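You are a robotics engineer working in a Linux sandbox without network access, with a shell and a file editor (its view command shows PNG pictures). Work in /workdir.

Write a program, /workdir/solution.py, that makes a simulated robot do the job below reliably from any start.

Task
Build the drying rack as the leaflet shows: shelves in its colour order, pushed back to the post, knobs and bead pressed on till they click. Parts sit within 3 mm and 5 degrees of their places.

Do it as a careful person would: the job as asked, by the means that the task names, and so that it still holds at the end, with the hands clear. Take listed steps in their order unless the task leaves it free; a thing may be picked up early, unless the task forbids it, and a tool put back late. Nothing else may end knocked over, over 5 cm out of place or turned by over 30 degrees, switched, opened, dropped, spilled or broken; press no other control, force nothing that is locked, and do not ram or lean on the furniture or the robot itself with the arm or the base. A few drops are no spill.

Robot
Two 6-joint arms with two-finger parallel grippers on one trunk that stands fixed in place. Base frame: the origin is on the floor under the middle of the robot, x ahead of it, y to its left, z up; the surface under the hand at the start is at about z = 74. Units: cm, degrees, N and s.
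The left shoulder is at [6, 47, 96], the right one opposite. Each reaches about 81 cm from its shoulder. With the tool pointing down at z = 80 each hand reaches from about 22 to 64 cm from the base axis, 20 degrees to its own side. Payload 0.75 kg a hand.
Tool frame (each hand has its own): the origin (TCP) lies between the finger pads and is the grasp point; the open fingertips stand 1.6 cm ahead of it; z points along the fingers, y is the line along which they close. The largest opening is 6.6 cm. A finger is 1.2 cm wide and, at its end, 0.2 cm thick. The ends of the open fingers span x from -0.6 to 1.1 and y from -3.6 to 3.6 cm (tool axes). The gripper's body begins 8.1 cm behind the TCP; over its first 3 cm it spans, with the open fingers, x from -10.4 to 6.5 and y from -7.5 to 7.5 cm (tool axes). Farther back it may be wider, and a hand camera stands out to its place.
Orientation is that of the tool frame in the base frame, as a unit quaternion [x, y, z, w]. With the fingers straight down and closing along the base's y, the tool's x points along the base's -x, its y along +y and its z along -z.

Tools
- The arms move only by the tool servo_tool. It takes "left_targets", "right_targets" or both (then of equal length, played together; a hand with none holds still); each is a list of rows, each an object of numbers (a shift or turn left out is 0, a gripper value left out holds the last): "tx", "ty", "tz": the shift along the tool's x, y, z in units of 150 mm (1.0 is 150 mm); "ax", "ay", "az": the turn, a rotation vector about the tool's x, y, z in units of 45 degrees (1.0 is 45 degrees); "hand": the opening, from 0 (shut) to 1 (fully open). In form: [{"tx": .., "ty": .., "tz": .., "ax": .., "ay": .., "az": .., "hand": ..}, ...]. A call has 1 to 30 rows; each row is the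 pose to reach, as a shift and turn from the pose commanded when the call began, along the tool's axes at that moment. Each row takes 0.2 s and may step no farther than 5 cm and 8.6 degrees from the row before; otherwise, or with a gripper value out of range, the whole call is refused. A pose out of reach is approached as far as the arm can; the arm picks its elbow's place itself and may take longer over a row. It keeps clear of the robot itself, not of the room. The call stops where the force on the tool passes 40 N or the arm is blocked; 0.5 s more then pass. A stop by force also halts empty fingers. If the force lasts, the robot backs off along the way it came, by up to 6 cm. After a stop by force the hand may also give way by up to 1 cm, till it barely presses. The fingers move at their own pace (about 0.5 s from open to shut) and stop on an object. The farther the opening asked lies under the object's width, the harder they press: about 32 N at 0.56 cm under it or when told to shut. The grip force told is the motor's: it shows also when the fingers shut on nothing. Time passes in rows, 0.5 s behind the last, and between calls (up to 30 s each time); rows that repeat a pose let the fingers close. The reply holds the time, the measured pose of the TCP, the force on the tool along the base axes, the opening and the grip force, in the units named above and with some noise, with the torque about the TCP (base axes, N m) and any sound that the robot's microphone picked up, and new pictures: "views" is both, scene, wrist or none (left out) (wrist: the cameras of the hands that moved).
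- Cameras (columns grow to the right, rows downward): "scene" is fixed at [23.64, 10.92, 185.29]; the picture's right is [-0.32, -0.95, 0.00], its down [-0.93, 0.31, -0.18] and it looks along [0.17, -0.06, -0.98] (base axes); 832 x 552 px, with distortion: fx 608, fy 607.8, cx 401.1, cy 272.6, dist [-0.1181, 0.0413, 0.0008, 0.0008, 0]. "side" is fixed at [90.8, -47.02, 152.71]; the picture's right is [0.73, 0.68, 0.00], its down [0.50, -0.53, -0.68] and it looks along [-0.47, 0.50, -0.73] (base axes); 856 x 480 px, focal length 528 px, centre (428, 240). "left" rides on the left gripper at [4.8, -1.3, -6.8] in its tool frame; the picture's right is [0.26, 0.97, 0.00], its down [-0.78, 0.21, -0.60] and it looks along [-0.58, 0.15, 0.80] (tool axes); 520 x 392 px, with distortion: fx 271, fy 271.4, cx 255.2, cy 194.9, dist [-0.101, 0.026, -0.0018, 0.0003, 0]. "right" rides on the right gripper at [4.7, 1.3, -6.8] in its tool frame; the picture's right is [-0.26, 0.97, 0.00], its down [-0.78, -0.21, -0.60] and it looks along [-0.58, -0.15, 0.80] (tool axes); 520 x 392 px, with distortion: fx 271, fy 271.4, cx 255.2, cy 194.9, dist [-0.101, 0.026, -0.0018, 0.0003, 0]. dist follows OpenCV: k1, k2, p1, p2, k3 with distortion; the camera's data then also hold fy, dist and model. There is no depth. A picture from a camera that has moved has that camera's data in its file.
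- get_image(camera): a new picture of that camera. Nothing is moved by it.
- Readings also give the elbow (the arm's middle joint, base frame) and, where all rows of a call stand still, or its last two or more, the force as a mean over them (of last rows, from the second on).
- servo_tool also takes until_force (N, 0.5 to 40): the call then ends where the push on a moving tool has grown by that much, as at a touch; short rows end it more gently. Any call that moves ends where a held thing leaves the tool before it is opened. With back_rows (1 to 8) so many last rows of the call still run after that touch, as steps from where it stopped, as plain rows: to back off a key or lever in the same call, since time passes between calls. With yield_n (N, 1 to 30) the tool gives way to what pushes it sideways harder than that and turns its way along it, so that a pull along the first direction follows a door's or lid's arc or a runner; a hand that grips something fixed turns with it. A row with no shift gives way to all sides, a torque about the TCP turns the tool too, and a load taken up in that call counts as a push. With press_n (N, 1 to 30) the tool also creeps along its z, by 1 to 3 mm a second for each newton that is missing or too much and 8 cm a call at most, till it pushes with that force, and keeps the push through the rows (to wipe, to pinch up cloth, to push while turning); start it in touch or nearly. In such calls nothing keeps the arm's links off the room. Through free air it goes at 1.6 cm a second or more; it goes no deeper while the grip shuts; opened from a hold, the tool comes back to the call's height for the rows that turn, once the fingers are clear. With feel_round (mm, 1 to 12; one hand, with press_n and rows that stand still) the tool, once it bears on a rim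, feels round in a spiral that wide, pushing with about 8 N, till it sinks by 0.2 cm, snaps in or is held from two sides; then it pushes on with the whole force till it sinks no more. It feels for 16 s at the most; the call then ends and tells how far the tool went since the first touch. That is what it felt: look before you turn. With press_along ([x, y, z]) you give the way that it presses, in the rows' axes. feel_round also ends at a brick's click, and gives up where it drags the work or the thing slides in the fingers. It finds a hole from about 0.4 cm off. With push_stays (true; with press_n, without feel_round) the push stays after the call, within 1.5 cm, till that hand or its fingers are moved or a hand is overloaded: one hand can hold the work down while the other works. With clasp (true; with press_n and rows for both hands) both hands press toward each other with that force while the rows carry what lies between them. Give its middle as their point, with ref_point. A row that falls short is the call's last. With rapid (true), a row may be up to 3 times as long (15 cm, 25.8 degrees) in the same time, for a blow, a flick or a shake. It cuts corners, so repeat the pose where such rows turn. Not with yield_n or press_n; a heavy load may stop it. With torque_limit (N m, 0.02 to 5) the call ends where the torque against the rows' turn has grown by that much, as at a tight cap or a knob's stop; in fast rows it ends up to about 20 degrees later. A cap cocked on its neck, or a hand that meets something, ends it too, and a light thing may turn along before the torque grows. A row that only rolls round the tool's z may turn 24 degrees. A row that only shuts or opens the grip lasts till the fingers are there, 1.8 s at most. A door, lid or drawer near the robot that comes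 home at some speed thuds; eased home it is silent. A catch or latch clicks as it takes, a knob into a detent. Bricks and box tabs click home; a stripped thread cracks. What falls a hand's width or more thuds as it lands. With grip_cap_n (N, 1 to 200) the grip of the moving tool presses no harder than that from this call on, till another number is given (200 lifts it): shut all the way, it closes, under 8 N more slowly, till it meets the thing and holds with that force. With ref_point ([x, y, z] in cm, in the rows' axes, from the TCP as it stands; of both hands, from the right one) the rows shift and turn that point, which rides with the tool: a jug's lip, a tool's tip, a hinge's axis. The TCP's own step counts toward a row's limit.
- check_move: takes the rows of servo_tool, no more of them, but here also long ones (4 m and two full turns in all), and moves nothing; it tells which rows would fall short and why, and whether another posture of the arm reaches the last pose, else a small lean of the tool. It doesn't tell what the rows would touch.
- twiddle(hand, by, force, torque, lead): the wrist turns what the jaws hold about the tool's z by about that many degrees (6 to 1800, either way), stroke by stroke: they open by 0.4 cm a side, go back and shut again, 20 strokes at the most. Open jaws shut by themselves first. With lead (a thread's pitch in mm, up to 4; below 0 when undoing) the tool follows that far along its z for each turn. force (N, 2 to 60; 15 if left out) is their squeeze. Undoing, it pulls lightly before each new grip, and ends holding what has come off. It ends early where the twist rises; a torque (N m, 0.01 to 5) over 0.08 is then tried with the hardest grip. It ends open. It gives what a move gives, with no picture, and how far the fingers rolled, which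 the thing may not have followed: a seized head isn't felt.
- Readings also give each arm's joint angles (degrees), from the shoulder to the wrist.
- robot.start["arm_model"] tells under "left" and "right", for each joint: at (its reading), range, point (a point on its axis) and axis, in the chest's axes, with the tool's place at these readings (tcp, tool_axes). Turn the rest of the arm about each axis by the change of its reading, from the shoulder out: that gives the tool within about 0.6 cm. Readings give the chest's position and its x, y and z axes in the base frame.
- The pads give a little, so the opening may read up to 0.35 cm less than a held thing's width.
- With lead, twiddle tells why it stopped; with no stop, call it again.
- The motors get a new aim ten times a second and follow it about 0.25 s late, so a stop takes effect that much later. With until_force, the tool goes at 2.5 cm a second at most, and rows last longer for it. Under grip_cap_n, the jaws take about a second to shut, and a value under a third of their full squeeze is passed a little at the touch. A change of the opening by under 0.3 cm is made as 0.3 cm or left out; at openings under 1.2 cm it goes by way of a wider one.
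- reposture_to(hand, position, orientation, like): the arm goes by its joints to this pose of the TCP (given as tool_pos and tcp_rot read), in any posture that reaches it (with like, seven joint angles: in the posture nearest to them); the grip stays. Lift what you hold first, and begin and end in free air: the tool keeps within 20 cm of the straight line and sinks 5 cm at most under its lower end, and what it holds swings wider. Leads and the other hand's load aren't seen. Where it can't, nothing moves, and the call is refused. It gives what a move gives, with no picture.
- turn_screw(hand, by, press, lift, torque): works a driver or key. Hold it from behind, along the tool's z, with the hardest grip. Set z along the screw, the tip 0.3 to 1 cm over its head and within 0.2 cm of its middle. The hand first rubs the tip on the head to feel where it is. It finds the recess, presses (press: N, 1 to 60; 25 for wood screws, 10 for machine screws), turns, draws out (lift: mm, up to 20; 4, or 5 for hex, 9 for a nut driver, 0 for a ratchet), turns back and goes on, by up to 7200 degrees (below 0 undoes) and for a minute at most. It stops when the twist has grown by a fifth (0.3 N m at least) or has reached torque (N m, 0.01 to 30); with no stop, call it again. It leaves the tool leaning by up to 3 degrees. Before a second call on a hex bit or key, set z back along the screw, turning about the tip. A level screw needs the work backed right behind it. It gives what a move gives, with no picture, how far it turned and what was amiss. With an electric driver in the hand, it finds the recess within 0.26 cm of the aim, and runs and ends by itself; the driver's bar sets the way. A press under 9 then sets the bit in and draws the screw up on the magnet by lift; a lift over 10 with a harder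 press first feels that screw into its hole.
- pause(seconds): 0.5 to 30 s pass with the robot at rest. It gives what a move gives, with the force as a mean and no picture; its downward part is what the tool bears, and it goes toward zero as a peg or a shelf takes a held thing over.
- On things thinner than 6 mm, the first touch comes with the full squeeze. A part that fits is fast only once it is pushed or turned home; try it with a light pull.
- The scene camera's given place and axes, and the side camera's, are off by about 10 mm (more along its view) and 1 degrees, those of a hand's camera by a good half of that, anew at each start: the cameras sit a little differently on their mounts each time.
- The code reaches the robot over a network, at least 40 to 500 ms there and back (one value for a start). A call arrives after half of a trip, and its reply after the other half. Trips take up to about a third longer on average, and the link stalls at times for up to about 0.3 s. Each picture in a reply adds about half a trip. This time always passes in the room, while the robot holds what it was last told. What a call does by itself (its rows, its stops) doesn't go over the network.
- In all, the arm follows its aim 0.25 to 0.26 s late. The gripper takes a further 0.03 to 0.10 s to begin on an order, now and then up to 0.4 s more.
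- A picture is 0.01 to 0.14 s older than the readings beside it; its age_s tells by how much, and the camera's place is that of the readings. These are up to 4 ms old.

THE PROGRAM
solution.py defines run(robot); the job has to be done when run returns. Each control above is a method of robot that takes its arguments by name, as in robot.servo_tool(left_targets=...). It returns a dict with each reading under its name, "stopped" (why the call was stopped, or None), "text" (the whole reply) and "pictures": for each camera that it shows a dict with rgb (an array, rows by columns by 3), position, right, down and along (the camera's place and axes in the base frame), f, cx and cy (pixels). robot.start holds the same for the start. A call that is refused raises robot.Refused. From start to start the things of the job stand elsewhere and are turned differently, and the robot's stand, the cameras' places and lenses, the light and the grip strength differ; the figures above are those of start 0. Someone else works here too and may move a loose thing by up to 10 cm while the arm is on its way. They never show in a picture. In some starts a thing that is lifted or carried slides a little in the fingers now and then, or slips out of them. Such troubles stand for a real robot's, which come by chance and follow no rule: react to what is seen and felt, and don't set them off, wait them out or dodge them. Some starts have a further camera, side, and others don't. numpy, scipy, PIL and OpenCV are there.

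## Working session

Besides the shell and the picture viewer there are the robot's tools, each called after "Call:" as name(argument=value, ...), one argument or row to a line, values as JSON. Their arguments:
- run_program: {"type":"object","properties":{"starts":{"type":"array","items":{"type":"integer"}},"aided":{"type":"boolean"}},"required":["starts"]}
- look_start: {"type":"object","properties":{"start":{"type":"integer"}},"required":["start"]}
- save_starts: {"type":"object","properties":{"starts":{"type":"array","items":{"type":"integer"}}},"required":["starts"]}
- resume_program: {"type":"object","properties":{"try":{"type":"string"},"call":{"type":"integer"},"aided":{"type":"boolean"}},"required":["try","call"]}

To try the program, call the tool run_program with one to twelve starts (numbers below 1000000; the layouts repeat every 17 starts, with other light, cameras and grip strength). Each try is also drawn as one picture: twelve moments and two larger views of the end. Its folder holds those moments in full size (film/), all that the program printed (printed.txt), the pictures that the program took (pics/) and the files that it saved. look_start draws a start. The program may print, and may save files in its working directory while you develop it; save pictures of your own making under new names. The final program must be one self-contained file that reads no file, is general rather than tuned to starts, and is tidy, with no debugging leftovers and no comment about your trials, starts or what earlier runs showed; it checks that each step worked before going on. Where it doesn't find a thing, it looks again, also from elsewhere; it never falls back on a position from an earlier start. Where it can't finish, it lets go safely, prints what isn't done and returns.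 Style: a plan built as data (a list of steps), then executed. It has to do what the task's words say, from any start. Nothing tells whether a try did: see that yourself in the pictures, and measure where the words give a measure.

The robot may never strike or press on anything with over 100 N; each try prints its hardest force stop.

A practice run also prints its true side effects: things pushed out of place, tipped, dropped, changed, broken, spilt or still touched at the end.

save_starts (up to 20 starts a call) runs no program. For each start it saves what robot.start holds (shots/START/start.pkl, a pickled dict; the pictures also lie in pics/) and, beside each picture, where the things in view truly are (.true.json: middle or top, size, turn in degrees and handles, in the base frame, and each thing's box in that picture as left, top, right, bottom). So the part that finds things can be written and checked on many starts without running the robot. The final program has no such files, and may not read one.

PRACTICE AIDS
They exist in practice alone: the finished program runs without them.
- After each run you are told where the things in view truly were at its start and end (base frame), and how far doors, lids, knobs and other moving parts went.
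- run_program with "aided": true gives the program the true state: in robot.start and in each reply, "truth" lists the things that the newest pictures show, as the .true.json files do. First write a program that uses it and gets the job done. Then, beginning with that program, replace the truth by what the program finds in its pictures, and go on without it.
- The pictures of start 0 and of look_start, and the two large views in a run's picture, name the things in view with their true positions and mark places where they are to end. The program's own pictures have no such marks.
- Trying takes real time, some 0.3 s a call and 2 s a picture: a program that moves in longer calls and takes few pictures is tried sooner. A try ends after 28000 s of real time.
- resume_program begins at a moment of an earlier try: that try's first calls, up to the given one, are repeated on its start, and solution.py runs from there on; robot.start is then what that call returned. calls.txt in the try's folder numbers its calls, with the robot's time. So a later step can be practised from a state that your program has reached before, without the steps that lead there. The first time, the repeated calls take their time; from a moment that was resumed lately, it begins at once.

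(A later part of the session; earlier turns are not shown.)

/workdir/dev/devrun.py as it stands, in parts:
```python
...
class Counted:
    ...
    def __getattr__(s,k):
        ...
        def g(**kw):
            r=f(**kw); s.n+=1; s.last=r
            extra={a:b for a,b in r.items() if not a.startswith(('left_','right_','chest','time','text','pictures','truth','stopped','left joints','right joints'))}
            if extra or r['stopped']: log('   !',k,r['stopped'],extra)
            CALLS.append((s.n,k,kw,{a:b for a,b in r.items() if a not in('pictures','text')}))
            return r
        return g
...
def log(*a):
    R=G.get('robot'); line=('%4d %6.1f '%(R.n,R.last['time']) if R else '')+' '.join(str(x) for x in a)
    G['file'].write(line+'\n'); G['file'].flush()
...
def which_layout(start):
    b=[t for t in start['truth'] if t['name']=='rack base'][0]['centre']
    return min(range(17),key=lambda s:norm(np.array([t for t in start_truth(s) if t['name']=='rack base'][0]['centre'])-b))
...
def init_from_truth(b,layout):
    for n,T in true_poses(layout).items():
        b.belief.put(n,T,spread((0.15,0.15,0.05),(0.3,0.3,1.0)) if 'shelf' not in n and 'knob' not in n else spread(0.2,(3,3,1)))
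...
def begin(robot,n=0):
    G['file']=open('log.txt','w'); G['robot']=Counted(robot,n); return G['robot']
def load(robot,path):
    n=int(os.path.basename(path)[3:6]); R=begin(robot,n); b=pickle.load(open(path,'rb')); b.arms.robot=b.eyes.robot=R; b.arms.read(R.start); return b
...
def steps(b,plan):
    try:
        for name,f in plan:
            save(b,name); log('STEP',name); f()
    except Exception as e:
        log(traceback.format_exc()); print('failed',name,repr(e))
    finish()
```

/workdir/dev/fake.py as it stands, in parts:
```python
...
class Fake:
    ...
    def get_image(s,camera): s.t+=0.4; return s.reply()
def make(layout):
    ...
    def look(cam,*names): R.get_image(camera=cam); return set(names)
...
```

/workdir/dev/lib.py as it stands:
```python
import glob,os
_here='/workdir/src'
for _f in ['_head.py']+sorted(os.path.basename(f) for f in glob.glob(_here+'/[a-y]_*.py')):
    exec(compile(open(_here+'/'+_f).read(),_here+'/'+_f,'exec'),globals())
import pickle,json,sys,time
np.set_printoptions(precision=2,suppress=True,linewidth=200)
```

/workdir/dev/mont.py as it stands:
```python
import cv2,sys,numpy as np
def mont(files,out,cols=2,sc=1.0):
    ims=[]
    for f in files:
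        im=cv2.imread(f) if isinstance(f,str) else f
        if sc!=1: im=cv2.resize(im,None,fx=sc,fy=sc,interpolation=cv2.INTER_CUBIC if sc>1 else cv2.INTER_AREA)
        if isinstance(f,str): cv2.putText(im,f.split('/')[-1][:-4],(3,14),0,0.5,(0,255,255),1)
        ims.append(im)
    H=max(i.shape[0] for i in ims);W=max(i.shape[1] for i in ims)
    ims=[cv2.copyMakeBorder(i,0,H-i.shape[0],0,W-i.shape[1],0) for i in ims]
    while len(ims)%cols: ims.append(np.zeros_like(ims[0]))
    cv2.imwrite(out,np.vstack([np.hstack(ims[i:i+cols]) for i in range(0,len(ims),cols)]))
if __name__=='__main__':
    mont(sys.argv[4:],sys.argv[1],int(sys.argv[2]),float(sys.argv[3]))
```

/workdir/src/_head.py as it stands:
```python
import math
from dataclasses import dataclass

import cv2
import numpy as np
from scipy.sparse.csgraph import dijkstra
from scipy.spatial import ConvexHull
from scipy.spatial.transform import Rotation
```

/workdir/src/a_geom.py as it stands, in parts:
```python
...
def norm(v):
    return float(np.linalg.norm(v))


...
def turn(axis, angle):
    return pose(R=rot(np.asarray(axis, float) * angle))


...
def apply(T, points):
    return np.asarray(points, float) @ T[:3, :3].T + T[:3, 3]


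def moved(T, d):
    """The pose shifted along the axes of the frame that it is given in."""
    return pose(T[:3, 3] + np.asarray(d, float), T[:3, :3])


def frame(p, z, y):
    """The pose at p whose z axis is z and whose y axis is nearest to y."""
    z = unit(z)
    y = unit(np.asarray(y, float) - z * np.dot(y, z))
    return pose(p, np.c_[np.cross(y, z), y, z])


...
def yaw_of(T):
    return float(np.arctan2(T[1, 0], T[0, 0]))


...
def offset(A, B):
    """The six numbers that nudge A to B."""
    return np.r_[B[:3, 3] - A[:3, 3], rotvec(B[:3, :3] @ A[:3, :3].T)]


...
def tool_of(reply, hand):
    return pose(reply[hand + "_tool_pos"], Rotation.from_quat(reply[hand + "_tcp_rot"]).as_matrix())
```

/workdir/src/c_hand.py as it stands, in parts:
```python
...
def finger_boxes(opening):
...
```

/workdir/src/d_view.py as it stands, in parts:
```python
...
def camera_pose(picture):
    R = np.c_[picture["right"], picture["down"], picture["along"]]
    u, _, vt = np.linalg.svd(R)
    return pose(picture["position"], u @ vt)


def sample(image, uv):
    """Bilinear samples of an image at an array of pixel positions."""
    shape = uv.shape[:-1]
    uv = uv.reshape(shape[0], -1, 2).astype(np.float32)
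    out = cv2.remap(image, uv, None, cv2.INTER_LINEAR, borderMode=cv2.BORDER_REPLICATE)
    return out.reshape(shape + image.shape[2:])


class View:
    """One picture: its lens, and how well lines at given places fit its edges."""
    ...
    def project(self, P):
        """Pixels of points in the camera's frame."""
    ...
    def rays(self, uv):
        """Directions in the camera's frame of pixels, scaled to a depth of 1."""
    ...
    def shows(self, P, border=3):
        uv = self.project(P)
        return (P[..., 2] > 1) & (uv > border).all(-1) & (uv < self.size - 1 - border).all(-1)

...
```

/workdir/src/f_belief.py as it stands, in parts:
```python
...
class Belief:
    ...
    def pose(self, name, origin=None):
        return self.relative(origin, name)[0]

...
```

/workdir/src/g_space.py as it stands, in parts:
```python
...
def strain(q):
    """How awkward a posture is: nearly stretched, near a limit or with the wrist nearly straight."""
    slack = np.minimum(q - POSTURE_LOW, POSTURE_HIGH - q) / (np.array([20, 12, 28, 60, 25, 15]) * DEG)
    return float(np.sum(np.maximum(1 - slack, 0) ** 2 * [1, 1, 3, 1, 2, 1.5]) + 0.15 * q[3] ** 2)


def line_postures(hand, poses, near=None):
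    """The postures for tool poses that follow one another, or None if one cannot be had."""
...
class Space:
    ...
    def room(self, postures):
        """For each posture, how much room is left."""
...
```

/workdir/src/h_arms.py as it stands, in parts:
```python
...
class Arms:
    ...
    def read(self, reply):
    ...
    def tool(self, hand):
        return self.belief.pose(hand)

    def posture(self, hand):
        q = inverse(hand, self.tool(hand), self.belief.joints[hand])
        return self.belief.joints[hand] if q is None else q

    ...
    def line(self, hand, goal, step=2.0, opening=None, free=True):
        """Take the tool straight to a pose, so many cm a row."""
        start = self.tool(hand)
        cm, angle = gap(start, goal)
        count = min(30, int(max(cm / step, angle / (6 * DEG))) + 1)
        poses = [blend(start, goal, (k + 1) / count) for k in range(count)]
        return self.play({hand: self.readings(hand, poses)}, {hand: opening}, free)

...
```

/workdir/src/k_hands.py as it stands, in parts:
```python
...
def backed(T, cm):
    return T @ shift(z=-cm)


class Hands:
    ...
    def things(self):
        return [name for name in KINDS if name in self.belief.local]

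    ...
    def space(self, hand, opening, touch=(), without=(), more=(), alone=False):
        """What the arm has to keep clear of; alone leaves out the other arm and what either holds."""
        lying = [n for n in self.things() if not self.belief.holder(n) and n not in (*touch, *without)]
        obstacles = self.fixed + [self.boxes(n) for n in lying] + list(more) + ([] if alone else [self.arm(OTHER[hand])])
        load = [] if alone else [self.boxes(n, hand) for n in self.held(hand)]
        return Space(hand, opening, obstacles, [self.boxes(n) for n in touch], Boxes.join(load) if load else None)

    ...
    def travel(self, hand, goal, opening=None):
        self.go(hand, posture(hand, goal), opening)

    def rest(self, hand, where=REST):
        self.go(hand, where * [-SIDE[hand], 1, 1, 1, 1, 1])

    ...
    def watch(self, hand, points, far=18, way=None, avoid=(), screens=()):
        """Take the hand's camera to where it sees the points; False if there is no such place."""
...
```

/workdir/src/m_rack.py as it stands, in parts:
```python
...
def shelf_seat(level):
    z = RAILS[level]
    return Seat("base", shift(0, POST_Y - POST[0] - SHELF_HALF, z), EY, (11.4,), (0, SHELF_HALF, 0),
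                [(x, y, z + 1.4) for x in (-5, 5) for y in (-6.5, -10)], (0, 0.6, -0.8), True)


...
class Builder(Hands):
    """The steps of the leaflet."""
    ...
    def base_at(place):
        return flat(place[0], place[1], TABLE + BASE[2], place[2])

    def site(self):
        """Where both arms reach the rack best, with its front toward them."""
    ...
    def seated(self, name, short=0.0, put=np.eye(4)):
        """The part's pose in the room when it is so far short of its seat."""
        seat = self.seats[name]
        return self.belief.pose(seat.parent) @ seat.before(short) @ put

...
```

```bash
cd /workdir/dev; cat > t14.py <<'E'
from fake import *
os.makedirs('/tmp/fk',exist_ok=True); os.chdir('/tmp/fk')
for arg in sys.argv[1:]:
  layout,c=arg.split(','); layout=int(layout); b=make(layout)
  for i,cc in enumerate(COLOURS): b.seats[cc+' shelf']=shelf_seat(i)
  b.belief.local['base']=b.base_at(b.site())
  for n in('left panel','right panel','post','yoke','rod'): b.belief.local[n]=b.seated(n)
  name=c+' shelf'; kind=KINDS[name]; first=b.seats[name].gates[0]; path=[b.seated(name,d) for d in (0,first/3,first/1.5,first+2.5)]
  now=b.belief.pose(name); print(layout,c,now[:3,3],yaw_of(now)/DEG)
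  hand='left' if c in('blue','yellow') else 'right'
  for g in kind.grips:
      out=[]
      for poses,sp in (([now@g.tool,backed(now@g.tool,HOVER),moved(now@g.tool,EZ*3)],b.space(hand,4.7,touch=[name],alone=True)),([P@g.tool for P in path]+[backed(path[0]@g.tool,HOVER*.7)],b.space(hand,4.7,without=[name],alone=True))):
        parts=[]
        for bx in (finger_boxes(4.7),Boxes.of((-3.5, 3.5, -7.5, 7.5, -11.5, -8.1),margin=.5),Boxes.of((3.0, 6.5, -2.5, 2.5, -9.5, -6.4),margin=.5),Boxes.of((-11.0, -3.0, -2.6, 2.6, -15.0, -8.1),margin=.5)):
            parts.append(bx.at(np.array(poses)).room(sp.obstacles).min())
        qs=line_postures(hand,poses)
        out+=[np.array(parts),'-' if qs is None else '%.1f'%sp.room(qs).min()]
      T=path[0]@g.tool
      if T[0,2]<0.45: print(' tilt %3.0f'%(np.arcsin(T[0,2])/DEG),'cam %+.0f'%T[0,0],*out)
E
python t14.py 1,blue 15,blue 10,green
```

```text
1 blue [34.48 23.7  74.61] -90.0
 tilt  -8 cam +1 [0.12 3.   3.   1.46] 0.1 [-0.69 -2.33 -1.39  2.84] -2.3
 tilt  -8 cam -1 [0.11 3.   3.   3.  ] 0.1 [-0.94 -2.33  2.53 -3.51] -3.5
 tilt   0 cam +1 [ 0.13  3.    3.   -0.37] -0.4 [-0.41 -1.76 -1.85  3.  ] -1.9
 tilt   0 cam -1 [0.13 3.   3.   3.  ] 0.1 [-0.53 -2.33  3.   -4.24] -4.2
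 tilt   8 cam +1 [ 0.11  3.    3.   -1.98] -2.0 [ 0.27 -0.38 -0.02  3.  ] -0.4
 tilt   8 cam -1 [0.12 3.   3.   3.  ] 0.1 [-0.55 -1.13  2.58 -4.39] -4.4
 tilt  16 cam +1 [ 0.09  3.    3.   -3.5 ] -3.5 [0.89 1.03 1.67 2.13] 0.9
 tilt  16 cam -1 [0.11 3.   1.76 3.  ] 0.1 [-0.22  0.3   1.68 -3.26] -3.3
 tilt  24 cam +1 [ 0.07  2.32  3.   -5.18] -5.2 [0.36 2.46 1.87 0.64] 0.4
 tilt  24 cam -1 [0.1  3.   0.08 3.  ] 0.1 [ 0.82  1.76  0.64 -1.89] -1.9
15 blue [34.48 18.7  74.61] -90.0
 tilt  -8 cam +1 [0.12 3.   3.   1.46] 0.1 [-0.69 -2.33 -1.39  2.84] -2.3
 tilt  -8 cam -1 [0.11 3.   3.   3.  ] 0.1 [-0.94 -2.33  2.53 -3.51] -3.5
 tilt   0 cam +1 [ 0.13  3.    3.   -0.37] -0.4 [-0.41 -1.76 -1.85  3.  ] -1.9
 tilt   0 cam -1 [0.13 3.   3.   3.  ] 0.1 [-0.53 -2.33  3.   -4.24] -4.2
 tilt   8 cam +1 [ 0.11  3.    3.   -1.98] -2.0 [ 0.27 -0.38 -0.02  3.  ] -0.4
 tilt   8 cam -1 [0.12 3.   3.   3.  ] 0.1 [-0.55 -1.13  2.58 -4.39] -4.4
 tilt  16 cam +1 [ 0.09  3.    3.   -3.5 ] -3.5 [0.89 1.03 1.67 2.13] 0.9
 tilt  16 cam -1 [0.11 3.   1.76 3.  ] 0.1 [-0.22  0.3   1.68 -3.26] -3.3
 tilt  24 cam +1 [ 0.07  2.32  3.   -5.18] -5.2 [0.36 2.46 1.87 0.64] 0.4
 tilt  24 cam -1 [0.1  3.   0.08 3.  ] 0.1 [ 0.82  1.76  0.64 -1.89] -1.9
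10 green [ 39.48 -39.3   74.61] -90.0
 tilt  -8 cam +1 [0.12 3.   3.   3.  ] 0.1 [-0.69 -1.36 -1.7   3.  ] -1.7
 tilt  -8 cam -1 [0.11 3.   3.   3.  ] 0.1 [-0.94 -1.47  3.   -3.82] -3.8
 tilt   0 cam +1 [0.13 3.   3.   3.  ] 0.1 [-0.38 -0.9  -1.5   3.  ] -1.5
 tilt   0 cam -1 [0.13 3.   3.   3.  ] 0.1 [-0.38 -0.9   3.   -4.27] -4.3
 tilt   8 cam +1 [0.11 3.   3.   2.97] 0.1 [ 0.27 -0.38 -0.51  3.  ] -0.5
 tilt   8 cam -1 [0.12 3.   3.   3.  ] 0.1 [-0.28 -0.48  3.   -3.28] -3.3
 tilt  16 cam +1 [0.09 3.   3.   1.31] - [0.89 1.03 0.7  3.  ] 0.7
 tilt  16 cam -1 [0.11 3.   3.   3.  ] - [-0.22  0.3   3.   -1.76] -1.8
 tilt  24 cam +1 [ 0.07  3.    3.   -0.61] - [1.58 2.46 1.92 3.  ] 1.6
 tilt  24 cam -1 [0.1 3.  3.  3. ] - [ 0.82  1.76  3.   -0.06] -0.1
```

```bash
cd /workdir/dev; cat > x4.py <<'E'
from devrun import *
def run(robot):
    R=begin(robot); b=Builder(R); init_from_truth(b,which_layout(robot.start)); shots=[]
    def shot(cam,tag):
        p=b.arms.read(R.get_image(camera=cam))['pictures'][cam]
        shots.append((tag,cam,p,b.belief.pose(cam+' camera'),{h:b.arms.tool(h) for h in SIDE},dict(b.arms.opening)))
    def survey():
        for h in SIDE: b.rest(h)
        b.eyes.look('scene',*b.things())
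        for h in SIDE:
            for names in (['base'],[h+' panel']):
                T=b.belief.pose(names[0]); P=apply(T,KINDS[names[0]].shape.corners[::3])
                if b.watch(h,P,26): b.eyes.look(h,*b.things())
            b.rest(h)
    def body():
        for roll in (0,90):
            T=frame((36,-12,100),-EZ,rot(EZ*roll*DEG)@EY); b.travel('right',T,4.7)
            if roll==0:
                eye=np.array([36,14,110]); C=frame(eye,(0,-1,0),-EZ); q=None
                for r in range(0,360,15):
                    q=posture('left',C@turn(EZ,r*DEG)@inv(b.belief.local['left camera']))
                    if q is not None and b.space('left',6.6).room([q])[0]>2 and strain(q)<2: break
                log(r,q); b.go('left',q)
            shot('left','roll%d'%roll)
        b.rest('right')
    def platform():
        for y,z in((10,105),(-5,100)):
            P=np.array([[15,y-5,83],[15,y+5,83],[22,y,74]])
            if b.watch('left',P,22,(-0.5*(y>0),-0.7*(y<0),-1)): shot('left','plat')
        b.rest('left'); shot('scene','scene')
    steps(b,[('survey',survey),('body',body),('platform',platform)])
    pickle.dump(shots,open('shots.pkl','wb'))
E
cat > ../solution.py <<'E'
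import sys
sys.path.insert(0,'/workdir/dev')
from x4 import run
E
```

```text
(no output)
```

Call:
run_program(
  starts=[15],
  aided=true,
)

```text
start 15: the program crashed; ended at 4 s after 3 calls; force stops 0; side effects: none; picture: runs/006_start15/film.png
truly, at the start (base frame, cm): rack base middle [49.6, -3.4, 75.0], turned -90.0 degrees; side panel middle [49.0, 38.1, 85.4], turned -90.0 degrees; side panel middle [49.0, -44.1, 85.4], turned 90.0 degrees; stop post middle [45.5, 14.5, 82.1], turned -90.0 degrees; yoke middle [51.8, -30.0, 76.0], turned -90.0 degrees; handle rod middle [52.1, 22.9, 76.1], turned 0.0 degrees; slatted shelf middle [32.2, 18.7, 75.5], turned -90.0 degrees; slatted shelf middle [32.2, -39.3, 75.5], turned -90.0 degrees; slatted shelf middle [31.0, 40.8, 75.5], turned 169.0 degrees; slatted shelf middle [32.2, -24.7, 75.5], turned -90.0 degrees; end bead middle [45.1, -20.5, 75.7], turned -180.0 degrees; shelf knob middle [46.1, 18.3, 75.5], turned 0.0 degrees; shelf knob middle [34.8, -13.0, 74.9], turned -35.0 degrees; shelf knob middle [58.1, 26.2, 74.9], turned 79.0 degrees; shelf knob middle [45.0, -36.0, 75.5], turned 90.0 degrees; rack board middle [39.0, 26.0, 75.1], turned -90.0 degrees
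truly, at the end (base frame, cm): rack base middle [49.6, -3.4, 75.0], turned -90.0 degrees; side panel middle [49.0, 38.1, 85.4], turned -90.0 degrees; side panel middle [49.0, -44.1, 85.4], turned 90.0 degrees; stop post middle [45.5, 14.5, 82.1], turned -90.0 degrees; yoke middle [51.8, -30.0, 76.0], turned -90.0 degrees; handle rod middle [52.1, 22.9, 76.1], turned 0.0 degrees; slatted shelf middle [32.2, 18.7, 75.5], turned -90.0 degrees; slatted shelf middle [32.2, -39.3, 75.5], turned -90.0 degrees; slatted shelf middle [31.0, 40.8, 75.5], turned 169.0 degrees; slatted shelf middle [32.2, -24.7, 75.5], turned -90.0 degrees; end bead middle [45.1, -20.5, 75.7], turned -180.0 degrees; shelf knob middle [46.1, 18.3, 75.5], turned 0.0 degrees; shelf knob middle [34.8, -13.0, 74.9], turned -35.0 degrees; shelf knob middle [58.1, 26.2, 74.9], turned 79.0 degrees; shelf knob middle [45.0, -36.0, 75.5], turned 90.0 degrees; rack board middle [39.0, -32.0, 75.1], turned -90.0 degrees
Traceback (most recent call last):
  File "/workdir/dev/devrun.py", line 82, in steps
    save(b,name); log('STEP',name); f()
                                    ~^^
  File "/workdir/dev/x4.py", line 9, in survey
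    b.eyes.look('scene',*b.things())
    ~~~~~~~~~~~^^^^^^^^^^^^^^^^^^^^^
  File "/workdir/src/i_eyes.py", line 39, in look
    view = self.picture(camera)
  File "/workdir/src/i_eyes.py", line 23, in picture
    return View(self.arms.read(self.robot.get_image(camera=camera))["pictures"][camera])
                               ~~~~~~~~~~~~~~~~~~~~^^^^^^^^^^^^^^^
  File "/workdir/dev/devrun.py", line 12, in g
    if extra or r['stopped']: log('   !',k,r['stopped'],extra)
                              ~~~^^^^^^^^^^^^^^^^^^^^^^^^^^^^^
  File "/workdir/dev/devrun.py", line 18, in log
    R=G.get('robot'); line=('%4d %6.1f '%(R.n,R.last['time']) if R else '')+' '.join(str(x) for x in a)
                                              ~~~~~~^^^^^^^^
KeyError: 'time'

During handling of the above exception, another exception occurred:

Traceback (most recent call last):
  File "/workdir/dev/x4.py", line 31, in run
    steps(b,[('survey',survey),('body',body),('platform',platform)])
    ~~~~~^^^^^^^^^^^^^^^^^^^^^^^^^^^^^^^^^^^^^^^^^^^^^^^^^^^^^^^^^^^
  File "/workdir/dev/devrun.py", line 84, in steps
    log(traceback.format_exc()); print('failed',name,repr(e))
    ~~~^^^^^^^^^^^^^^^^^^^^^^^^
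  File "/workdir/dev/devrun.py", line 18, in log
    R=G.get('robot'); line=('%4d %6.1f '%(R.n,R.last['time']) if R else '')+' '.join(str(x) for x in a)
                                              ~~~~~~^^^^^^^^
KeyError: 'time'
```

```bash
cd /workdir; python - <<'E'
import re
p='src/i_eyes.py'; s=open(p).read()
s=s.replace('''return View(self.arms.read(self.robot.get_image(camera=camera))["pictures"][camera])''','''return View(self.robot.get_image(camera=camera)["pictures"][camera])''')
open(p,'w').write(s)
p='dev/devrun.py'; s=open(p).read()
s=s.replace("r=f(**kw); s.n+=1; s.last=r","""r=f(**kw); s.n+=1
            if 'time' in r: s.last=r
            elif kw.get('camera') in SIDE and r['pictures']:
                h=kw['camera']; M=inv(tool_of(s.start,h))@camera_pose(s.start['pictures'][h]); d=offset(tool_of(s.last,h),camera_pose(r['pictures'][h])@inv(M))*U
                if norm(d[:3])>0.04: log('   creep',d)""")
open(p,'w').write(s)
p='dev/x4.py'; s=open(p).read()
s=s.replace("p=b.arms.read(R.get_image(camera=cam))['pictures'][cam]","p=R.get_image(camera=cam)['pictures'][cam]")
open(p,'w').write(s)
E
```

```text
(no output)
```

Call:
run_program(
  starts=[15],
  aided=true,
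)

```text
start 15: the program ran to its end; ended at 42 s after 25 calls; force stops 0; side effects: none; picture: runs/007_start15/film.png
truly, at the start (base frame, cm): rack base middle [49.6, -3.4, 75.0], turned -90.0 degrees; side panel middle [49.0, 38.1, 85.4], turned -90.0 degrees; side panel middle [49.0, -44.1, 85.4], turned 90.0 degrees; stop post middle [45.5, 14.5, 82.1], turned -90.0 degrees; yoke middle [51.8, -30.0, 76.0], turned -90.0 degrees; handle rod middle [52.1, 22.9, 76.1], turned 0.0 degrees; slatted shelf middle [32.2, 18.7, 75.5], turned -90.0 degrees; slatted shelf middle [32.2, -39.3, 75.5], turned -90.0 degrees; slatted shelf middle [31.0, 40.8, 75.5], turned 169.0 degrees; slatted shelf middle [32.2, -24.7, 75.5], turned -90.0 degrees; end bead middle [45.1, -20.5, 75.7], turned -180.0 degrees; shelf knob middle [46.1, 18.3, 75.5], turned 0.0 degrees; shelf knob middle [34.8, -13.0, 74.9], turned -35.0 degrees; shelf knob middle [58.1, 26.2, 74.9], turned 79.0 degrees; shelf knob middle [45.0, -36.0, 75.5], turned 90.0 degrees; rack board middle [39.0, 26.0, 75.1], turned -90.0 degrees
truly, at the end (base frame, cm): rack base middle [49.6, -3.4, 75.0], turned -90.0 degrees; side panel middle [49.0, 38.1, 85.4], turned -90.0 degrees; side panel middle [49.0, -44.1, 85.4], turned 90.0 degrees; stop post middle [45.5, 14.5, 82.1], turned -90.0 degrees; yoke middle [51.8, -30.0, 76.0], turned -90.0 degrees; handle rod middle [52.1, 22.9, 76.1], turned 0.0 degrees; slatted shelf middle [32.2, 18.7, 75.5], turned -90.0 degrees; slatted shelf middle [32.2, -39.3, 75.5], turned -90.0 degrees; slatted shelf middle [31.0, 40.8, 75.5], turned 169.0 degrees; slatted shelf middle [32.2, -24.7, 75.5], turned -90.0 degrees; end bead middle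 [45.1, -20.5, 75.7], turned -180.0 degrees; shelf knob middle [46.1, 18.3, 75.5], turned 0.0 degrees; shelf knob middle [34.8, -13.0, 74.9], turned -35.0 degrees; shelf knob middle [58.1, 26.2, 74.9], turned 79.0 degrees; shelf knob middle [45.0, -36.0, 75.5], turned 90.0 degrees; rack board middle [39.0, -32.0, 75.1], turned -90.0 degrees
```

```bash
cd /workdir/runs/007_start15; cat log.txt | cut -c1-150; ls . ov
```

```text
   0    0.0 STEP survey
   3    4.2    ! get_image None {'taken': ''}
   3    4.2   see scene base sup 0.92 n 192 far 112 sur 1 [-0.49 -0.29  0.37  0.21 -0.47 -0.44]
   3    4.2   see scene left panel sup 0.64 n 374 far 109 sur 1 [ 0.07 -0.16 -0.12 -0.3  -0.16  0.01]
   3    4.2   see scene right panel sup 0.57 n 377 far 111 sur 1 [-0.02 -0.1   0.04 -0.26  0.06  0.14]
   3    4.2   see scene post sup 0.88 n 24 far 104 sur 1 [ 0.03 -0.03 -0.02 -0.08  0.2  -0.04]
   3    4.2   see scene yoke sup 0.90 n 153 far 115 sur 0 [-0.01  0.04  0.02 -0.   -0.05 -0.02]
   3    4.2   see scene rod sup 0.64 n 85 far 113 sur 1 [ 0.03 -0.03  0.11  0.02 -0.09 -0.07]
   3    4.2   see scene bead sup 0.60 n 28 far 113 sur 30 [-0.12  0.01  0.06  0.63 -5.27 -3.11]
   3    4.2   see scene left board sup 0.92 n 275 far 115 sur 1 [-0.05  0.07 -0.15  0.09  0.22 -0.08]
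   3    4.2   see scene right board sup 0.90 n 261 far 116 sur 0 [-0.02  0.06  0.13 -0.14  0.07  0.  ]
   3    4.2   see scene blue shelf sup 0.88 n 465 far 115 sur 2 [ 0.09 -0.04  0.08 -0.35  0.72 -0.07]
   3    4.2   see scene green shelf sup 0.82 n 401 far 120 sur 1 [-0.07 -0.07  0.1  -0.01  0.33 -0.12]
   3    4.2   see scene yellow shelf sup 0.85 n 345 far 120 sur 2 [ 0.19  0.02  0.02  0.16  0.1  -0.33]
   3    4.2   see scene red shelf sup 0.86 n 461 far 116 sur 1 [-0.04 -0.03  0.06  0.17 -0.46  0.1 ]
   3    4.2   see scene blue knob sup 0.89 n 28 far 113 sur 10 [ 0.14 -0.04  0.06  1.77  6.94 -1.23]
   3    4.2   see scene green knob sup 0.89 n 25 far 114 sur 1 [ 0.06  0.03  0.   -0.47 -0.17  0.03]
   3    4.2   see scene yellow knob sup 0.86 n 28 far 115 sur 14 [ 0.23  0.13 -0.03 -3.51  8.43 -1.46]
   3    4.2   see scene red knob sup 0.89 n 27 far 117 sur 20 [ 0.   -0.05  0.01  2.94 -5.97  1.06]
   5    7.9    ! get_image None {'taken': ''}
   5    7.9   see left base sup 0.80 n 452 far 24 sur 2 [-0.27  0.08  0.01 -0.48 -1.22 -0.11]
   5    7.9   see left post sup 0.69 n 42 far 22 sur 22 [ 0.16  0.56 -0.38  0.4   0.17  0.81]
   5    7.9   see left yoke sup 0.82 n 21 far 39 sur 3 [ 0.01  0.29 -0.03 -0.15 -0.03 -0.08]
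   5    7.9   see left rod sup 0.55 n 50 far 26 sur 14 [ 0.03 -0.25  0.26  0.43 -0.01  0.51]
   5    7.9   see left left board sup 0.71 n 152 far 25 sur 28 [-0.09 -0.14 -0.07  0.86  1.17 -0.15]
   5    7.9   see left right board sup 0.79 n 143 far 33 sur 2 [-0.02 -0.02 -0.03  0.08  0.09  0.01]
   5    7.9   see left green shelf sup 0.79 n 33 far 46 sur 5 [ 0.08  0.21  0.24 -0.79  0.76  0.8 ]
   5    7.9   see left red shelf sup 0.88 n 533 far 37 sur 1 [-0.    0.1  -0.02 -0.32  1.12  0.95]
   5    7.9   see left green knob sup 0.88 n 67 far 28 sur 1 [-0.04 -0.02 -0.04  0.23  0.69  0.64]
   7   12.1    creep [-0.04  0.03  0.03  0.   -0.05  0.06]
   7   12.1    ! get_image None {'taken': ''}
   7   12.1   see left left panel sup 0.72 n 663 far 25 sur 7 [ 0.95 -0.78 -0.44  1.05  0.97  1.02]
   7   12.1   see left rod sup 0.80 n 20 far 28 sur 8 [-0.07  0.    0.09  0.26 -0.18 -0.09]
   7   12.1   see left left board sup 0.86 n 63 far 31 sur 6 [ 0.05 -0.19 -0.04  0.55 -0.21 -1.48]
   7   12.1   see left yellow shelf sup 0.80 n 581 far 30 sur 1 [ 0.14  0.01 -0.02  0.65  0.11 -0.4 ]
  10   17.6    creep [ 0.03  0.06 -0.01  0.1   0.07 -0.04]
  10   17.6    ! get_image None {'taken': ''}
  10   17.6   see right base sup 0.83 n 421 far 24 sur 2 [ 0.15  0.46  0.22 -1.74  0.4  -1.1 ]
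  10   17.6   see right yoke sup 0.89 n 58 far 23 sur 2 [-0.07  0.1  -0.18  0.2  -0.02 -0.15]
  10   17.6   see right rod sup 0.53 n 36 far 41 sur 10 [ 0.07 -0.04 -0.03  0.32  0.1  -0.48]
  10   17.6   see right bead sup 0.62 n 81 far 19 sur 4 [ 0.23  0.18 -0.17 -1.4  -1.51  2.85]
  10   17.6   see right left board sup 0.95 n 152 far 36 sur 4 [ 0.23 -0.17 -0.22 -0.21 -0.54 -0.65]
  10   17.6   see right right board sup 0.91 n 131 far 23 sur 2 [-0.13 -0.04 -0.03  0.09  0.11 -0.13]
  10   17.6   see right blue shelf sup 0.90 n 356 far 40 sur 2 [-0.03 -0.18  0.09  0.3  -1.09 -1.19]
  10   17.6   see right yellow knob sup 0.83 n 28 far 52 sur 6 [-0.03 -0.21  0.17  1.96 -1.94 -1.75]
  12   21.4    creep [ 0.02  0.01  0.06 -0.19 -0.17  0.04]
  12   21.4    ! get_image None {'taken': ''}
  12   21.4   see right right panel sup 0.65 n 658 far 25 sur 2 [-0.43 -0.2  -0.33  0.35 -0.11 -0.81]
  12   21.4   see right yoke sup 0.93 n 74 far 25 sur 0 [ 0.01 -0.   -0.08  0.04  0.19  0.06]
  12   21.4   see right right board sup 0.84 n 82 far 27 sur 0 [ 0.   -0.01 -0.01  0.18 -0.    0.04]
  12   21.4   see right green shelf sup 0.88 n 274 far 23 sur 6 [-0.03  0.07 -0.15  0.12 -0.22 -0.22]
  13   24.8 STEP body
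  14   26.6 0 [-0.68  0.48  1.91 -2.46  1.67 -0.3 ]
  16   29.9    creep [ 0.04  0.06 -0.   -0.16  0.32 -0.02]
  16   29.9    ! get_image None {'taken': ''}
  18   32.3    creep [-0.01  0.07  0.    0.1   0.27 -0.28]
  18   32.3    ! get_image None {'taken': ''}
  19   34.3 STEP platform
  21   37.2    creep [-0.    0.02  0.04  0.16  0.07 -0.17]
  21   37.2    ! get_image None {'taken': ''}
  23   39.7    creep [-0.03 -0.03  0.03 -0.08 -0.04 -0.04]
  23   39.7    ! get_image None {'taken': ''}
  25   42.2    ! get_image None {'taken': ''}
.:
calls.pkl
calls.txt
ck_000_survey.pkl
ck_013_body.pkl
ck_019_platform.pkl
film
film.png
log.txt
ov
pics
printed.txt
shots.pkl
solution.py

ov:
003_scene.jpg
005_left.jpg
007_left.jpg
010_right.jpg
012_right.jpg
```

```bash
cd /workdir/dev; cat > t15.py <<'E'
from lib import *
from mont import mont
S=pickle.load(open('/workdir/runs/007_start15/shots.pkl','rb'))
def draw(im,view,C,bx,col,k):
    for c,A,h in zip(bx.centres,bx.axes,bx.halves):
        P={s:c+A@(h*s) for s in [(a,b,d) for a in(-1,1) for b in(-1,1) for d in(-1,1)]}
        for s in P:
            for t in P:
                if s<t and sum(x!=y for x,y in zip(s,t))==1:
                    L=apply(inv(C),P[s]+(P[t]-P[s])*np.linspace(0,1,40)[:,None]); L=L[view.shows(L,-30)]
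                    if len(L)>1: cv2.polylines(im,[((view.project(L)+.5)*k).astype(np.int32)],False,col,1)
ims=[]
for tag,cam,p,C,T,op in S[:4]:
    v=View(p); im=cv2.resize((255*(v.rgb[...,::-1]/255.)**0.6).astype(np.uint8),None,fx=1.5,fy=1.5,interpolation=cv2.INTER_CUBIC)
    if tag.startswith('roll'):
        draw(im,v,C,HAND_BODY.at(T['right']),(0,255,0),1.5); draw(im,v,C,finger_boxes(op['right']).at(T['right']),(255,255,0),1.5)
    else: draw(im,v,C,Boxes.of((0,15,-40,40,60,83.5),(20,40,-60,60,73.9,74)),(0,255,0),1.5)
    ims.append(im)
mont(ims,'/workdir/v/a.png',2)
E
python t15.py
```

```text
(no output)
```

View /workdir/v/a.png

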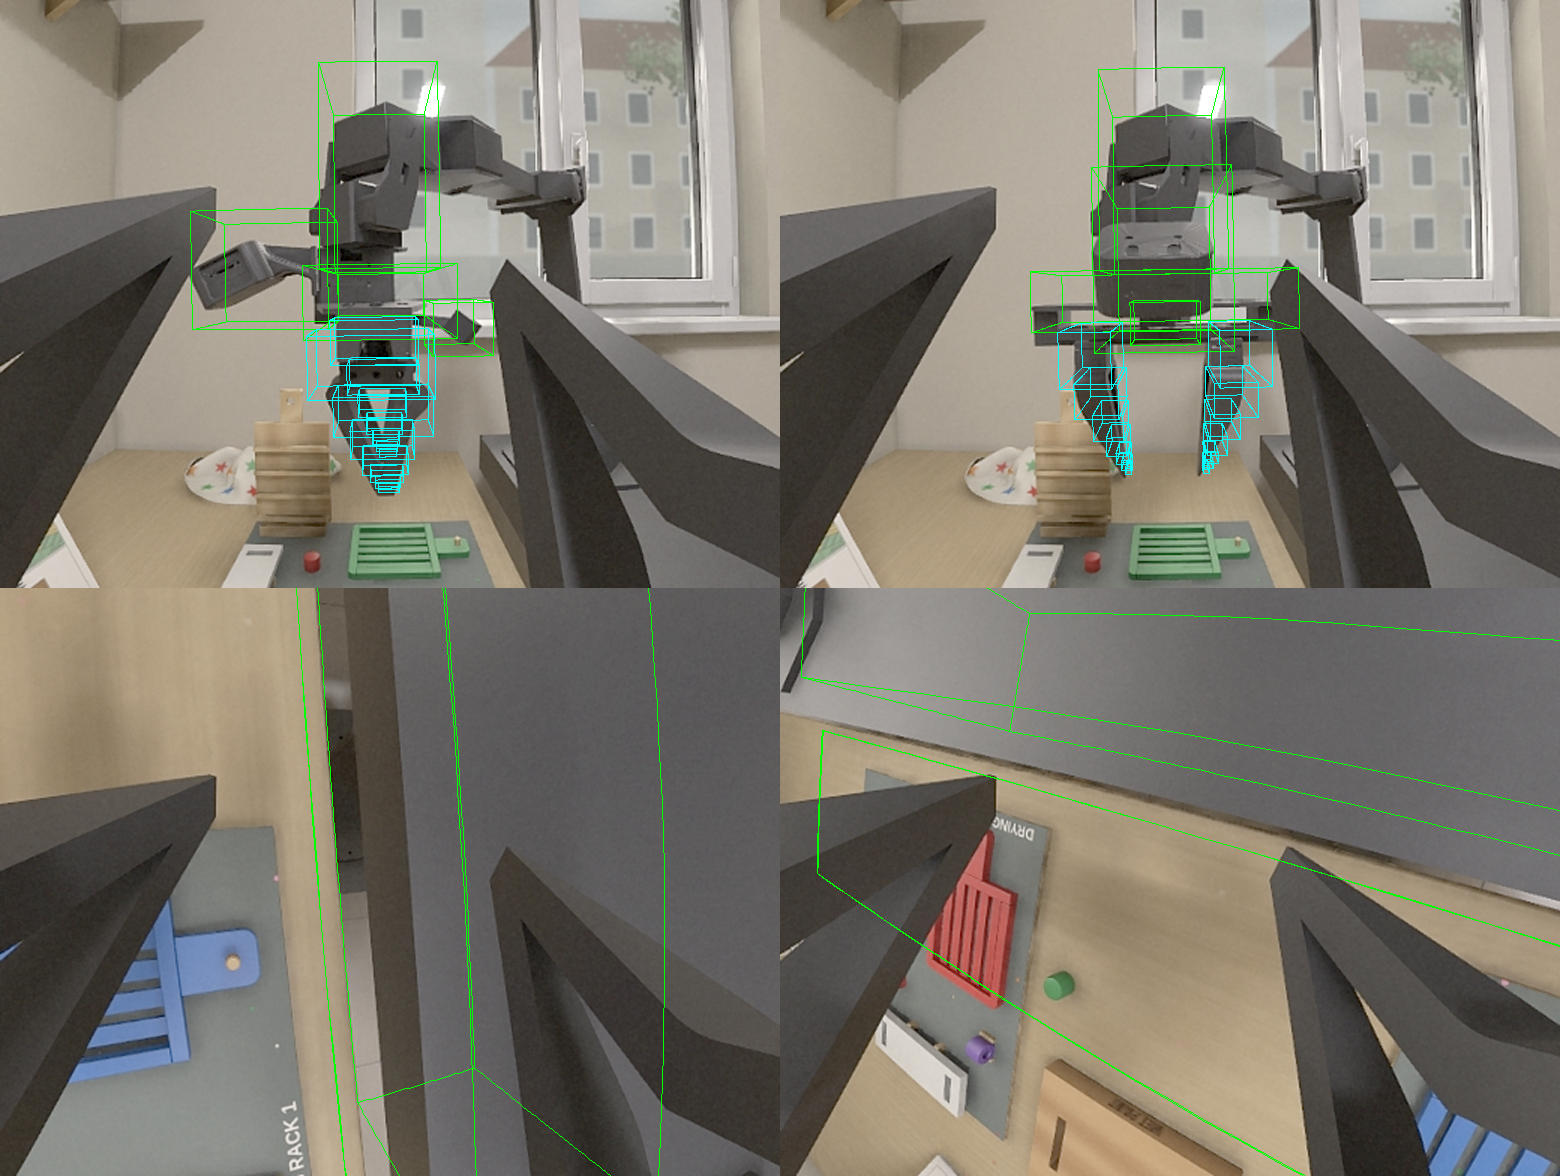

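```bash
cd /workdir/dev; cat > t16.py <<'E'
from lib import *
from mont import mont
S=pickle.load(open('/workdir/runs/007_start15/shots.pkl','rb'))
def ray(i,u,v,k=1.5):
    tag,cam,p,C,T,op=S[i]; d=C[:3,:3]@View(p).rays([u/k-.5,v/k-.5]); return C[:3,3],d
for i,pts in((2,[(389,0),(432,587),(347,0),(375,587),(318,0),(355,510)]),(3,[(0,122),(400,223),(779,300),(400,230),(779,313)])):
    for u,v in pts:
        o,d=ray(i,u,v); print(i,u,v,o,[(z,round(o[0]+d[0]*(z-o[2])/d[2],2)) for z in(74,76,78,80,82,83,84)])
tag,cam,p,C,T,op=S[4]; print(C[:3,3]); cv2.imwrite('/workdir/v/b.png',p['rgb'][...,::-1])
# hand profile in tool coordinates
for i,ax in((0,1),(1,0)):
    tag,cam,p,C,T,op=S[i]; v=View(p); B=inv(C)@T['right']
    for name,plane in (('mid',0.0),):
        g=np.mgrid[-13:9:0.04,-24:3:0.04].transpose(2,1,0); P=np.zeros(g.shape[:2]+(3,)); P[...,2]=g[...,1]; P[...,1-ax]=g[...,0]+(0 if ax else 2); P[...,ax]=plane
        im=sample((255*(v.rgb[...,::-1]/255.)**0.6).astype(np.uint8),v.project(apply(B,P)))
        for k in range(-12,9,2): cv2.line(im,(int((k+13)*25),0),(int((k+13)*25),700),(0,255,0) if k+(0 if ax else 2)==0 else (0,160,0),1)
        for k in range(-24,3,2): cv2.line(im,(0,int((k+24)*25)),(600,int((k+24)*25)),(0,255,0) if k==0 else (0,160,0),1)
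        cv2.imwrite('/workdir/v/h%d.png'%i,im)
mont([cv2.imread('/workdir/v/h0.png'),cv2.imread('/workdir/v/h1.png')],'/workdir/v/a.png',2)
E
python t16.py
```

```text
2 389 0 [ 25.37  13.19 100.14] [(74, np.float64(13.48)), (76, np.float64(14.39)), (78, np.float64(15.3)), (80, np.float64(16.21)), (82, np.float64(17.12)), (83, np.float64(17.57)), (84, np.float64(18.03))]
2 432 587 [ 25.37  13.19 100.14] [(74, np.float64(13.14)), (76, np.float64(14.08)), (78, np.float64(15.01)), (80, np.float64(15.95)), (82, np.float64(16.88)), (83, np.float64(17.35)), (84, np.float64(17.82))]
2 347 0 [ 25.37  13.19 100.14] [(74, np.float64(16.59)), (76, np.float64(17.26)), (78, np.float64(17.94)), (80, np.float64(18.61)), (82, np.float64(19.28)), (83, np.float64(19.61)), (84, np.float64(19.95))]
2 375 587 [ 25.37  13.19 100.14] [(74, np.float64(17.81)), (76, np.float64(18.39)), (78, np.float64(18.97)), (80, np.float64(19.54)), (82, np.float64(20.12)), (83, np.float64(20.41)), (84, np.float64(20.7))]
2 318 0 [ 25.37  13.19 100.14] [(74, np.float64(18.61)), (76, np.float64(19.13)), (78, np.float64(19.64)), (80, np.float64(20.16)), (82, np.float64(20.68)), (83, np.float64(20.94)), (84, np.float64(21.2))]
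2 355 510 [ 25.37  13.19 100.14] [(74, np.float64(18.78)), (76, np.float64(19.29)), (78, np.float64(19.79)), (80, np.float64(20.29)), (82, np.float64(20.8)), (83, np.float64(21.05)), (84, np.float64(21.3))]
3 0 122 [17.16  5.64 99.27] [(74, np.float64(18.8)), (76, np.float64(18.67)), (78, np.float64(18.54)), (80, np.float64(18.41)), (82, np.float64(18.28)), (83, np.float64(18.22)), (84, np.float64(18.15))]
3 400 223 [17.16  5.64 99.27] [(74, np.float64(18.68)), (76, np.float64(18.56)), (78, np.float64(18.44)), (80, np.float64(18.32)), (82, np.float64(18.2)), (83, np.float64(18.14)), (84, np.float64(18.08))]
3 779 300 [17.16  5.64 99.27] [(74, np.float64(17.3)), (76, np.float64(17.29)), (78, np.float64(17.28)), (80, np.float64(17.26)), (82, np.float64(17.25)), (83, np.float64(17.25)), (84, np.float64(17.24))]
3 400 230 [17.16  5.64 99.27] [(74, np.float64(19.13)), (76, np.float64(18.98)), (78, np.float64(18.82)), (80, np.float64(18.67)), (82, np.float64(18.51)), (83, np.float64(18.43)), (84, np.float64(18.35))]
3 779 313 [17.16  5.64 99.27] [(74, np.float64(17.9)), (76, np.float64(17.85)), (78, np.float64(17.79)), (80, np.float64(17.73)), (82, np.float64(17.67)), (83, np.float64(17.64)), (84, np.float64(17.61))]
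[ 54.47   0.64 186.92]
```

View /workdir/v/a.png

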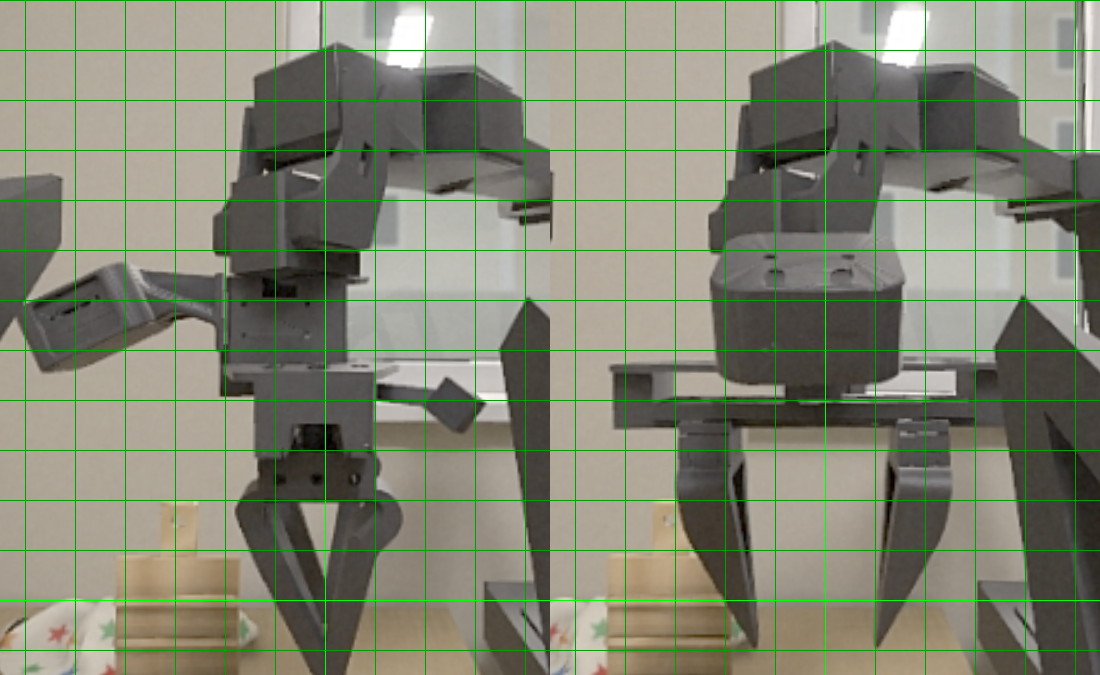

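View /workdir/v/b.png

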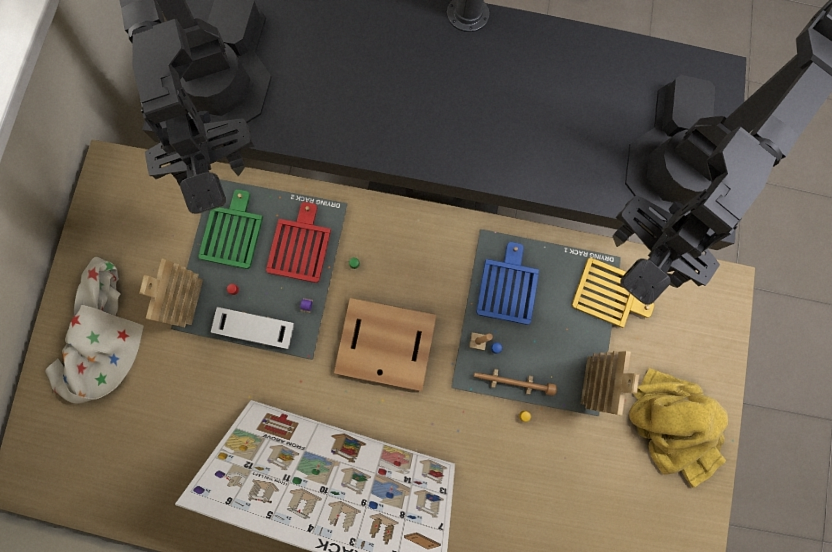

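```bash
cd /workdir; python - <<'E'
import pickle,numpy as np
C=pickle.load(open('runs/007_start15/calls.pkl','rb'))
print(C[3][3]); 
s=pickle.load(open('shots/0/start.pkl','rb')); print([(j['range']) for j in s['arm_model']['left']['joints']] if 'joints' in s['arm_model']['left'] else s['arm_model']['left'])
print({k:v for k,v in s['pictures']['left'].items() if k!='rgb'})
E
```

```text
{'stopped': None, 'time': 7.9, 'left_tool_pos': [41.57, 3.6, 89.73], 'left_tcp_rot': [0.289, 0.943, -0.144, 0.086], 'left_contact_force': [-6.1, 7.3, 0.2], 'left_moment': [0.15, 0.09, -0.07], 'left_grip_width': 6.6, 'left_gripper_force': 0.1, 'left_joint angles': [47.4, 33.8, 0.0, 73.8, 11.1, 55.9, 8.4], 'left_elbow': [20.6, 31.1, 117.59], 'right_tool_pos': [30.57, -32.7, 104.56], 'right_tcp_rot': [-0.26, 0.964, 0.02, 0.053], 'right_contact_force': [5.9, 4.1, 2.7], 'right_moment': [-0.12, 0.15, -0.02], 'right_grip_width': 6.6, 'right_gripper_force': 0.1, 'right_joint angles': [29.8, -18.3, 0.0, 112.0, 0.6, 79.9, -0.5], 'right_elbow': [2.81, -48.9, 126.38], "left joints allow a turn about the tool's z of": [180.0, -160.0], 'chest position': [-0.01, 0.02, 95.99], 'chest axes': [[1.0, 0.0, 0.0], [0.0, 1.0, 0.0], [0.0, 0.0, 1.0]], 'truth': [{'name': 'rack base', 'centre': [49.6, -3.4, 75.0], 'size': [17.6, 15.2, 2.0], 'yaw': -90.0, 'tilt': 0, 'foot_top_z': [74.0, 76.0]}, {'name': 'side panel', 'centre': [49.0, 38.1, 85.4], 'size': [1.7, 11.0, 21.5], 'yaw': -90.0, 'tilt': 0, 'foot_top_z': [74.6, 96.1]}, {'name': 'side panel', 'centre': [49.0, -44.1, 85.4], 'size': [1.7, 11.0, 21.5], 'yaw': 90.0, 'tilt': 0, 'foot_top_z': [74.6, 96.1]}, {'name': 'stop post', 'centre': [45.5, 14.5, 82.1], 'size': [1.2, 1.2, 15.0], 'yaw': -90.0, 'tilt': 0, 'foot_top_z': [74.6, 89.6]}, {'name': 'yoke', 'centre':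 [51.8, -30.0, 76.0], 'size': [16.0, 5.2, 0.9], 'yaw': -90.0, 'tilt': 0, 'foot_top_z': [75.6, 76.5]}, {'name': 'handle rod', 'centre': [52.1, 22.9, 76.1], 'size': [2.2, 2.2, 16.4], 'yaw': 0.0, 'tilt': 90, 'foot_top_z': [74.8, 77.4]}, {'name': 'slatted shelf', 'centre': [32.2, 18.7, 75.5], 'size': [11.1, 16.0, 1.9], 'yaw': -90.0, 'tilt': 0, 'foot_top_z': [74.6, 76.5]}, {'name': 'slatted shelf', 'centre': [32.2, -39.3, 75.5], 'size': [11.1, 16.0, 1.9], 'yaw': -90.0, 'tilt': 0, 'foot_top_z': [74.6, 76.5]}, {'name': 'slatted shelf', 'centre': [31.0, 40.8, 75.5], 'size': [11.1, 16.0, 1.9], 'yaw': 169.0, 'tilt': 0, 'foot_top_z': [74.6, 76.5]}, {'name': 'slatted shelf', 'centre': [32.2, -24.7, 75.5], 'size': [11.1, 16.0, 1.9], 'yaw': -90.0, 'tilt': 0, 'foot_top_z': [74.6, 76.5]}, {'name': 'end bead', 'centre': [45.1, -20.5, 75.7], 'size': [2.2, 2.2, 2.0], 'yaw': -180.0, 'tilt': 90, 'foot_top_z': [74.5, 76.8]}, {'name': 'shelf knob', 'centre': [46.1, 18.3, 75.5], 'size': [2.1, 2.1, 1.8], 'yaw': 0.0, 'tilt': 0, 'foot_top_z': [74.6, 76.4]}, {'name': 'shelf knob', 'centre': [34.8, -13.0, 74.9], 'size': [2.1, 2.1, 1.8], 'yaw': -35.0, 'tilt': 0, 'foot_top_z': [74.0, 75.8]}, {'name': 'shelf knob', 'centre': [58.1, 26.2, 74.9], 'size': [2.1, 2.1, 1.8], 'yaw': 79.0, 'tilt': 0, 'foot_top_z': [74.0, 75.8]}, {'name': 'shelf knob', 'centre': [45.0, -36.0, 75.5], 'size': [2.1, 2.1, 1.8], 'yaw': 90.0, 'tilt': 0, 'foot_top_z': [74.6, 76.4]}, {'name': 'rack board', 'centre': [39.0, 26.0, 75.1], 'size': [30.0, 33.0, 2.2], 'yaw': -90.0, 'tilt': 0, 'foot_top_z': [74.0, 76.2]}]}
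{'at': [41.05, 9.25, 0.0, 81.1, 0.08, 90.47, 40.96], 'range': [[-175.0, 175.0], [-104.0, 70.0], [0.0, 0.0], [2.0, 178.0], [-175.0, 175.0], [-105.0, 126.0], [-175.0, 175.0]], 'point': [[6.0, 47.0, -4.8], [6.0, 47.0, 0.0], [6.0, 47.0, 0.0], [14.07, 39.97, 28.65], [29.15, 26.84, 28.53], [36.7, 20.27, 28.47], [36.57, 20.36, 17.99]], 'axis': [[0.0, 0.0, -1.0], [0.6567, 0.7542, 0.0], [0.0, 0.0, 0.0], [0.6567, 0.7542, 0.0], [-0.7542, 0.6567, 0.0062], [0.6567, 0.7542, -0.0014], [0.0117, -0.0084, 0.9999]], 'slides': [False, False, False, False, False, False, False], 'tcp': [36.47, 20.44, 8.5], 'tool_axes': [[-0.9999, 0.0006, 0.0109], [0.0007, 1.0, 0.0084], [-0.0109, 0.0084, -0.9999]]}
{'position': array([ 31.76,  19.11, 111.3 ]), 'right': array([-0.2548,  0.9669,  0.0096]), 'down': array([0.7822, 0.2004, 0.5899]), 'along': array([ 0.5685,  0.1578, -0.8074]), 'f': 271.0, 'cx': 255.2, 'cy': 194.9, 'fy': 271.4, 'dist': array([-0.101 ,  0.026 , -0.0018,  0.0003,  0.    ]), 'model': 'radial', 'age_s': 0.041}
```

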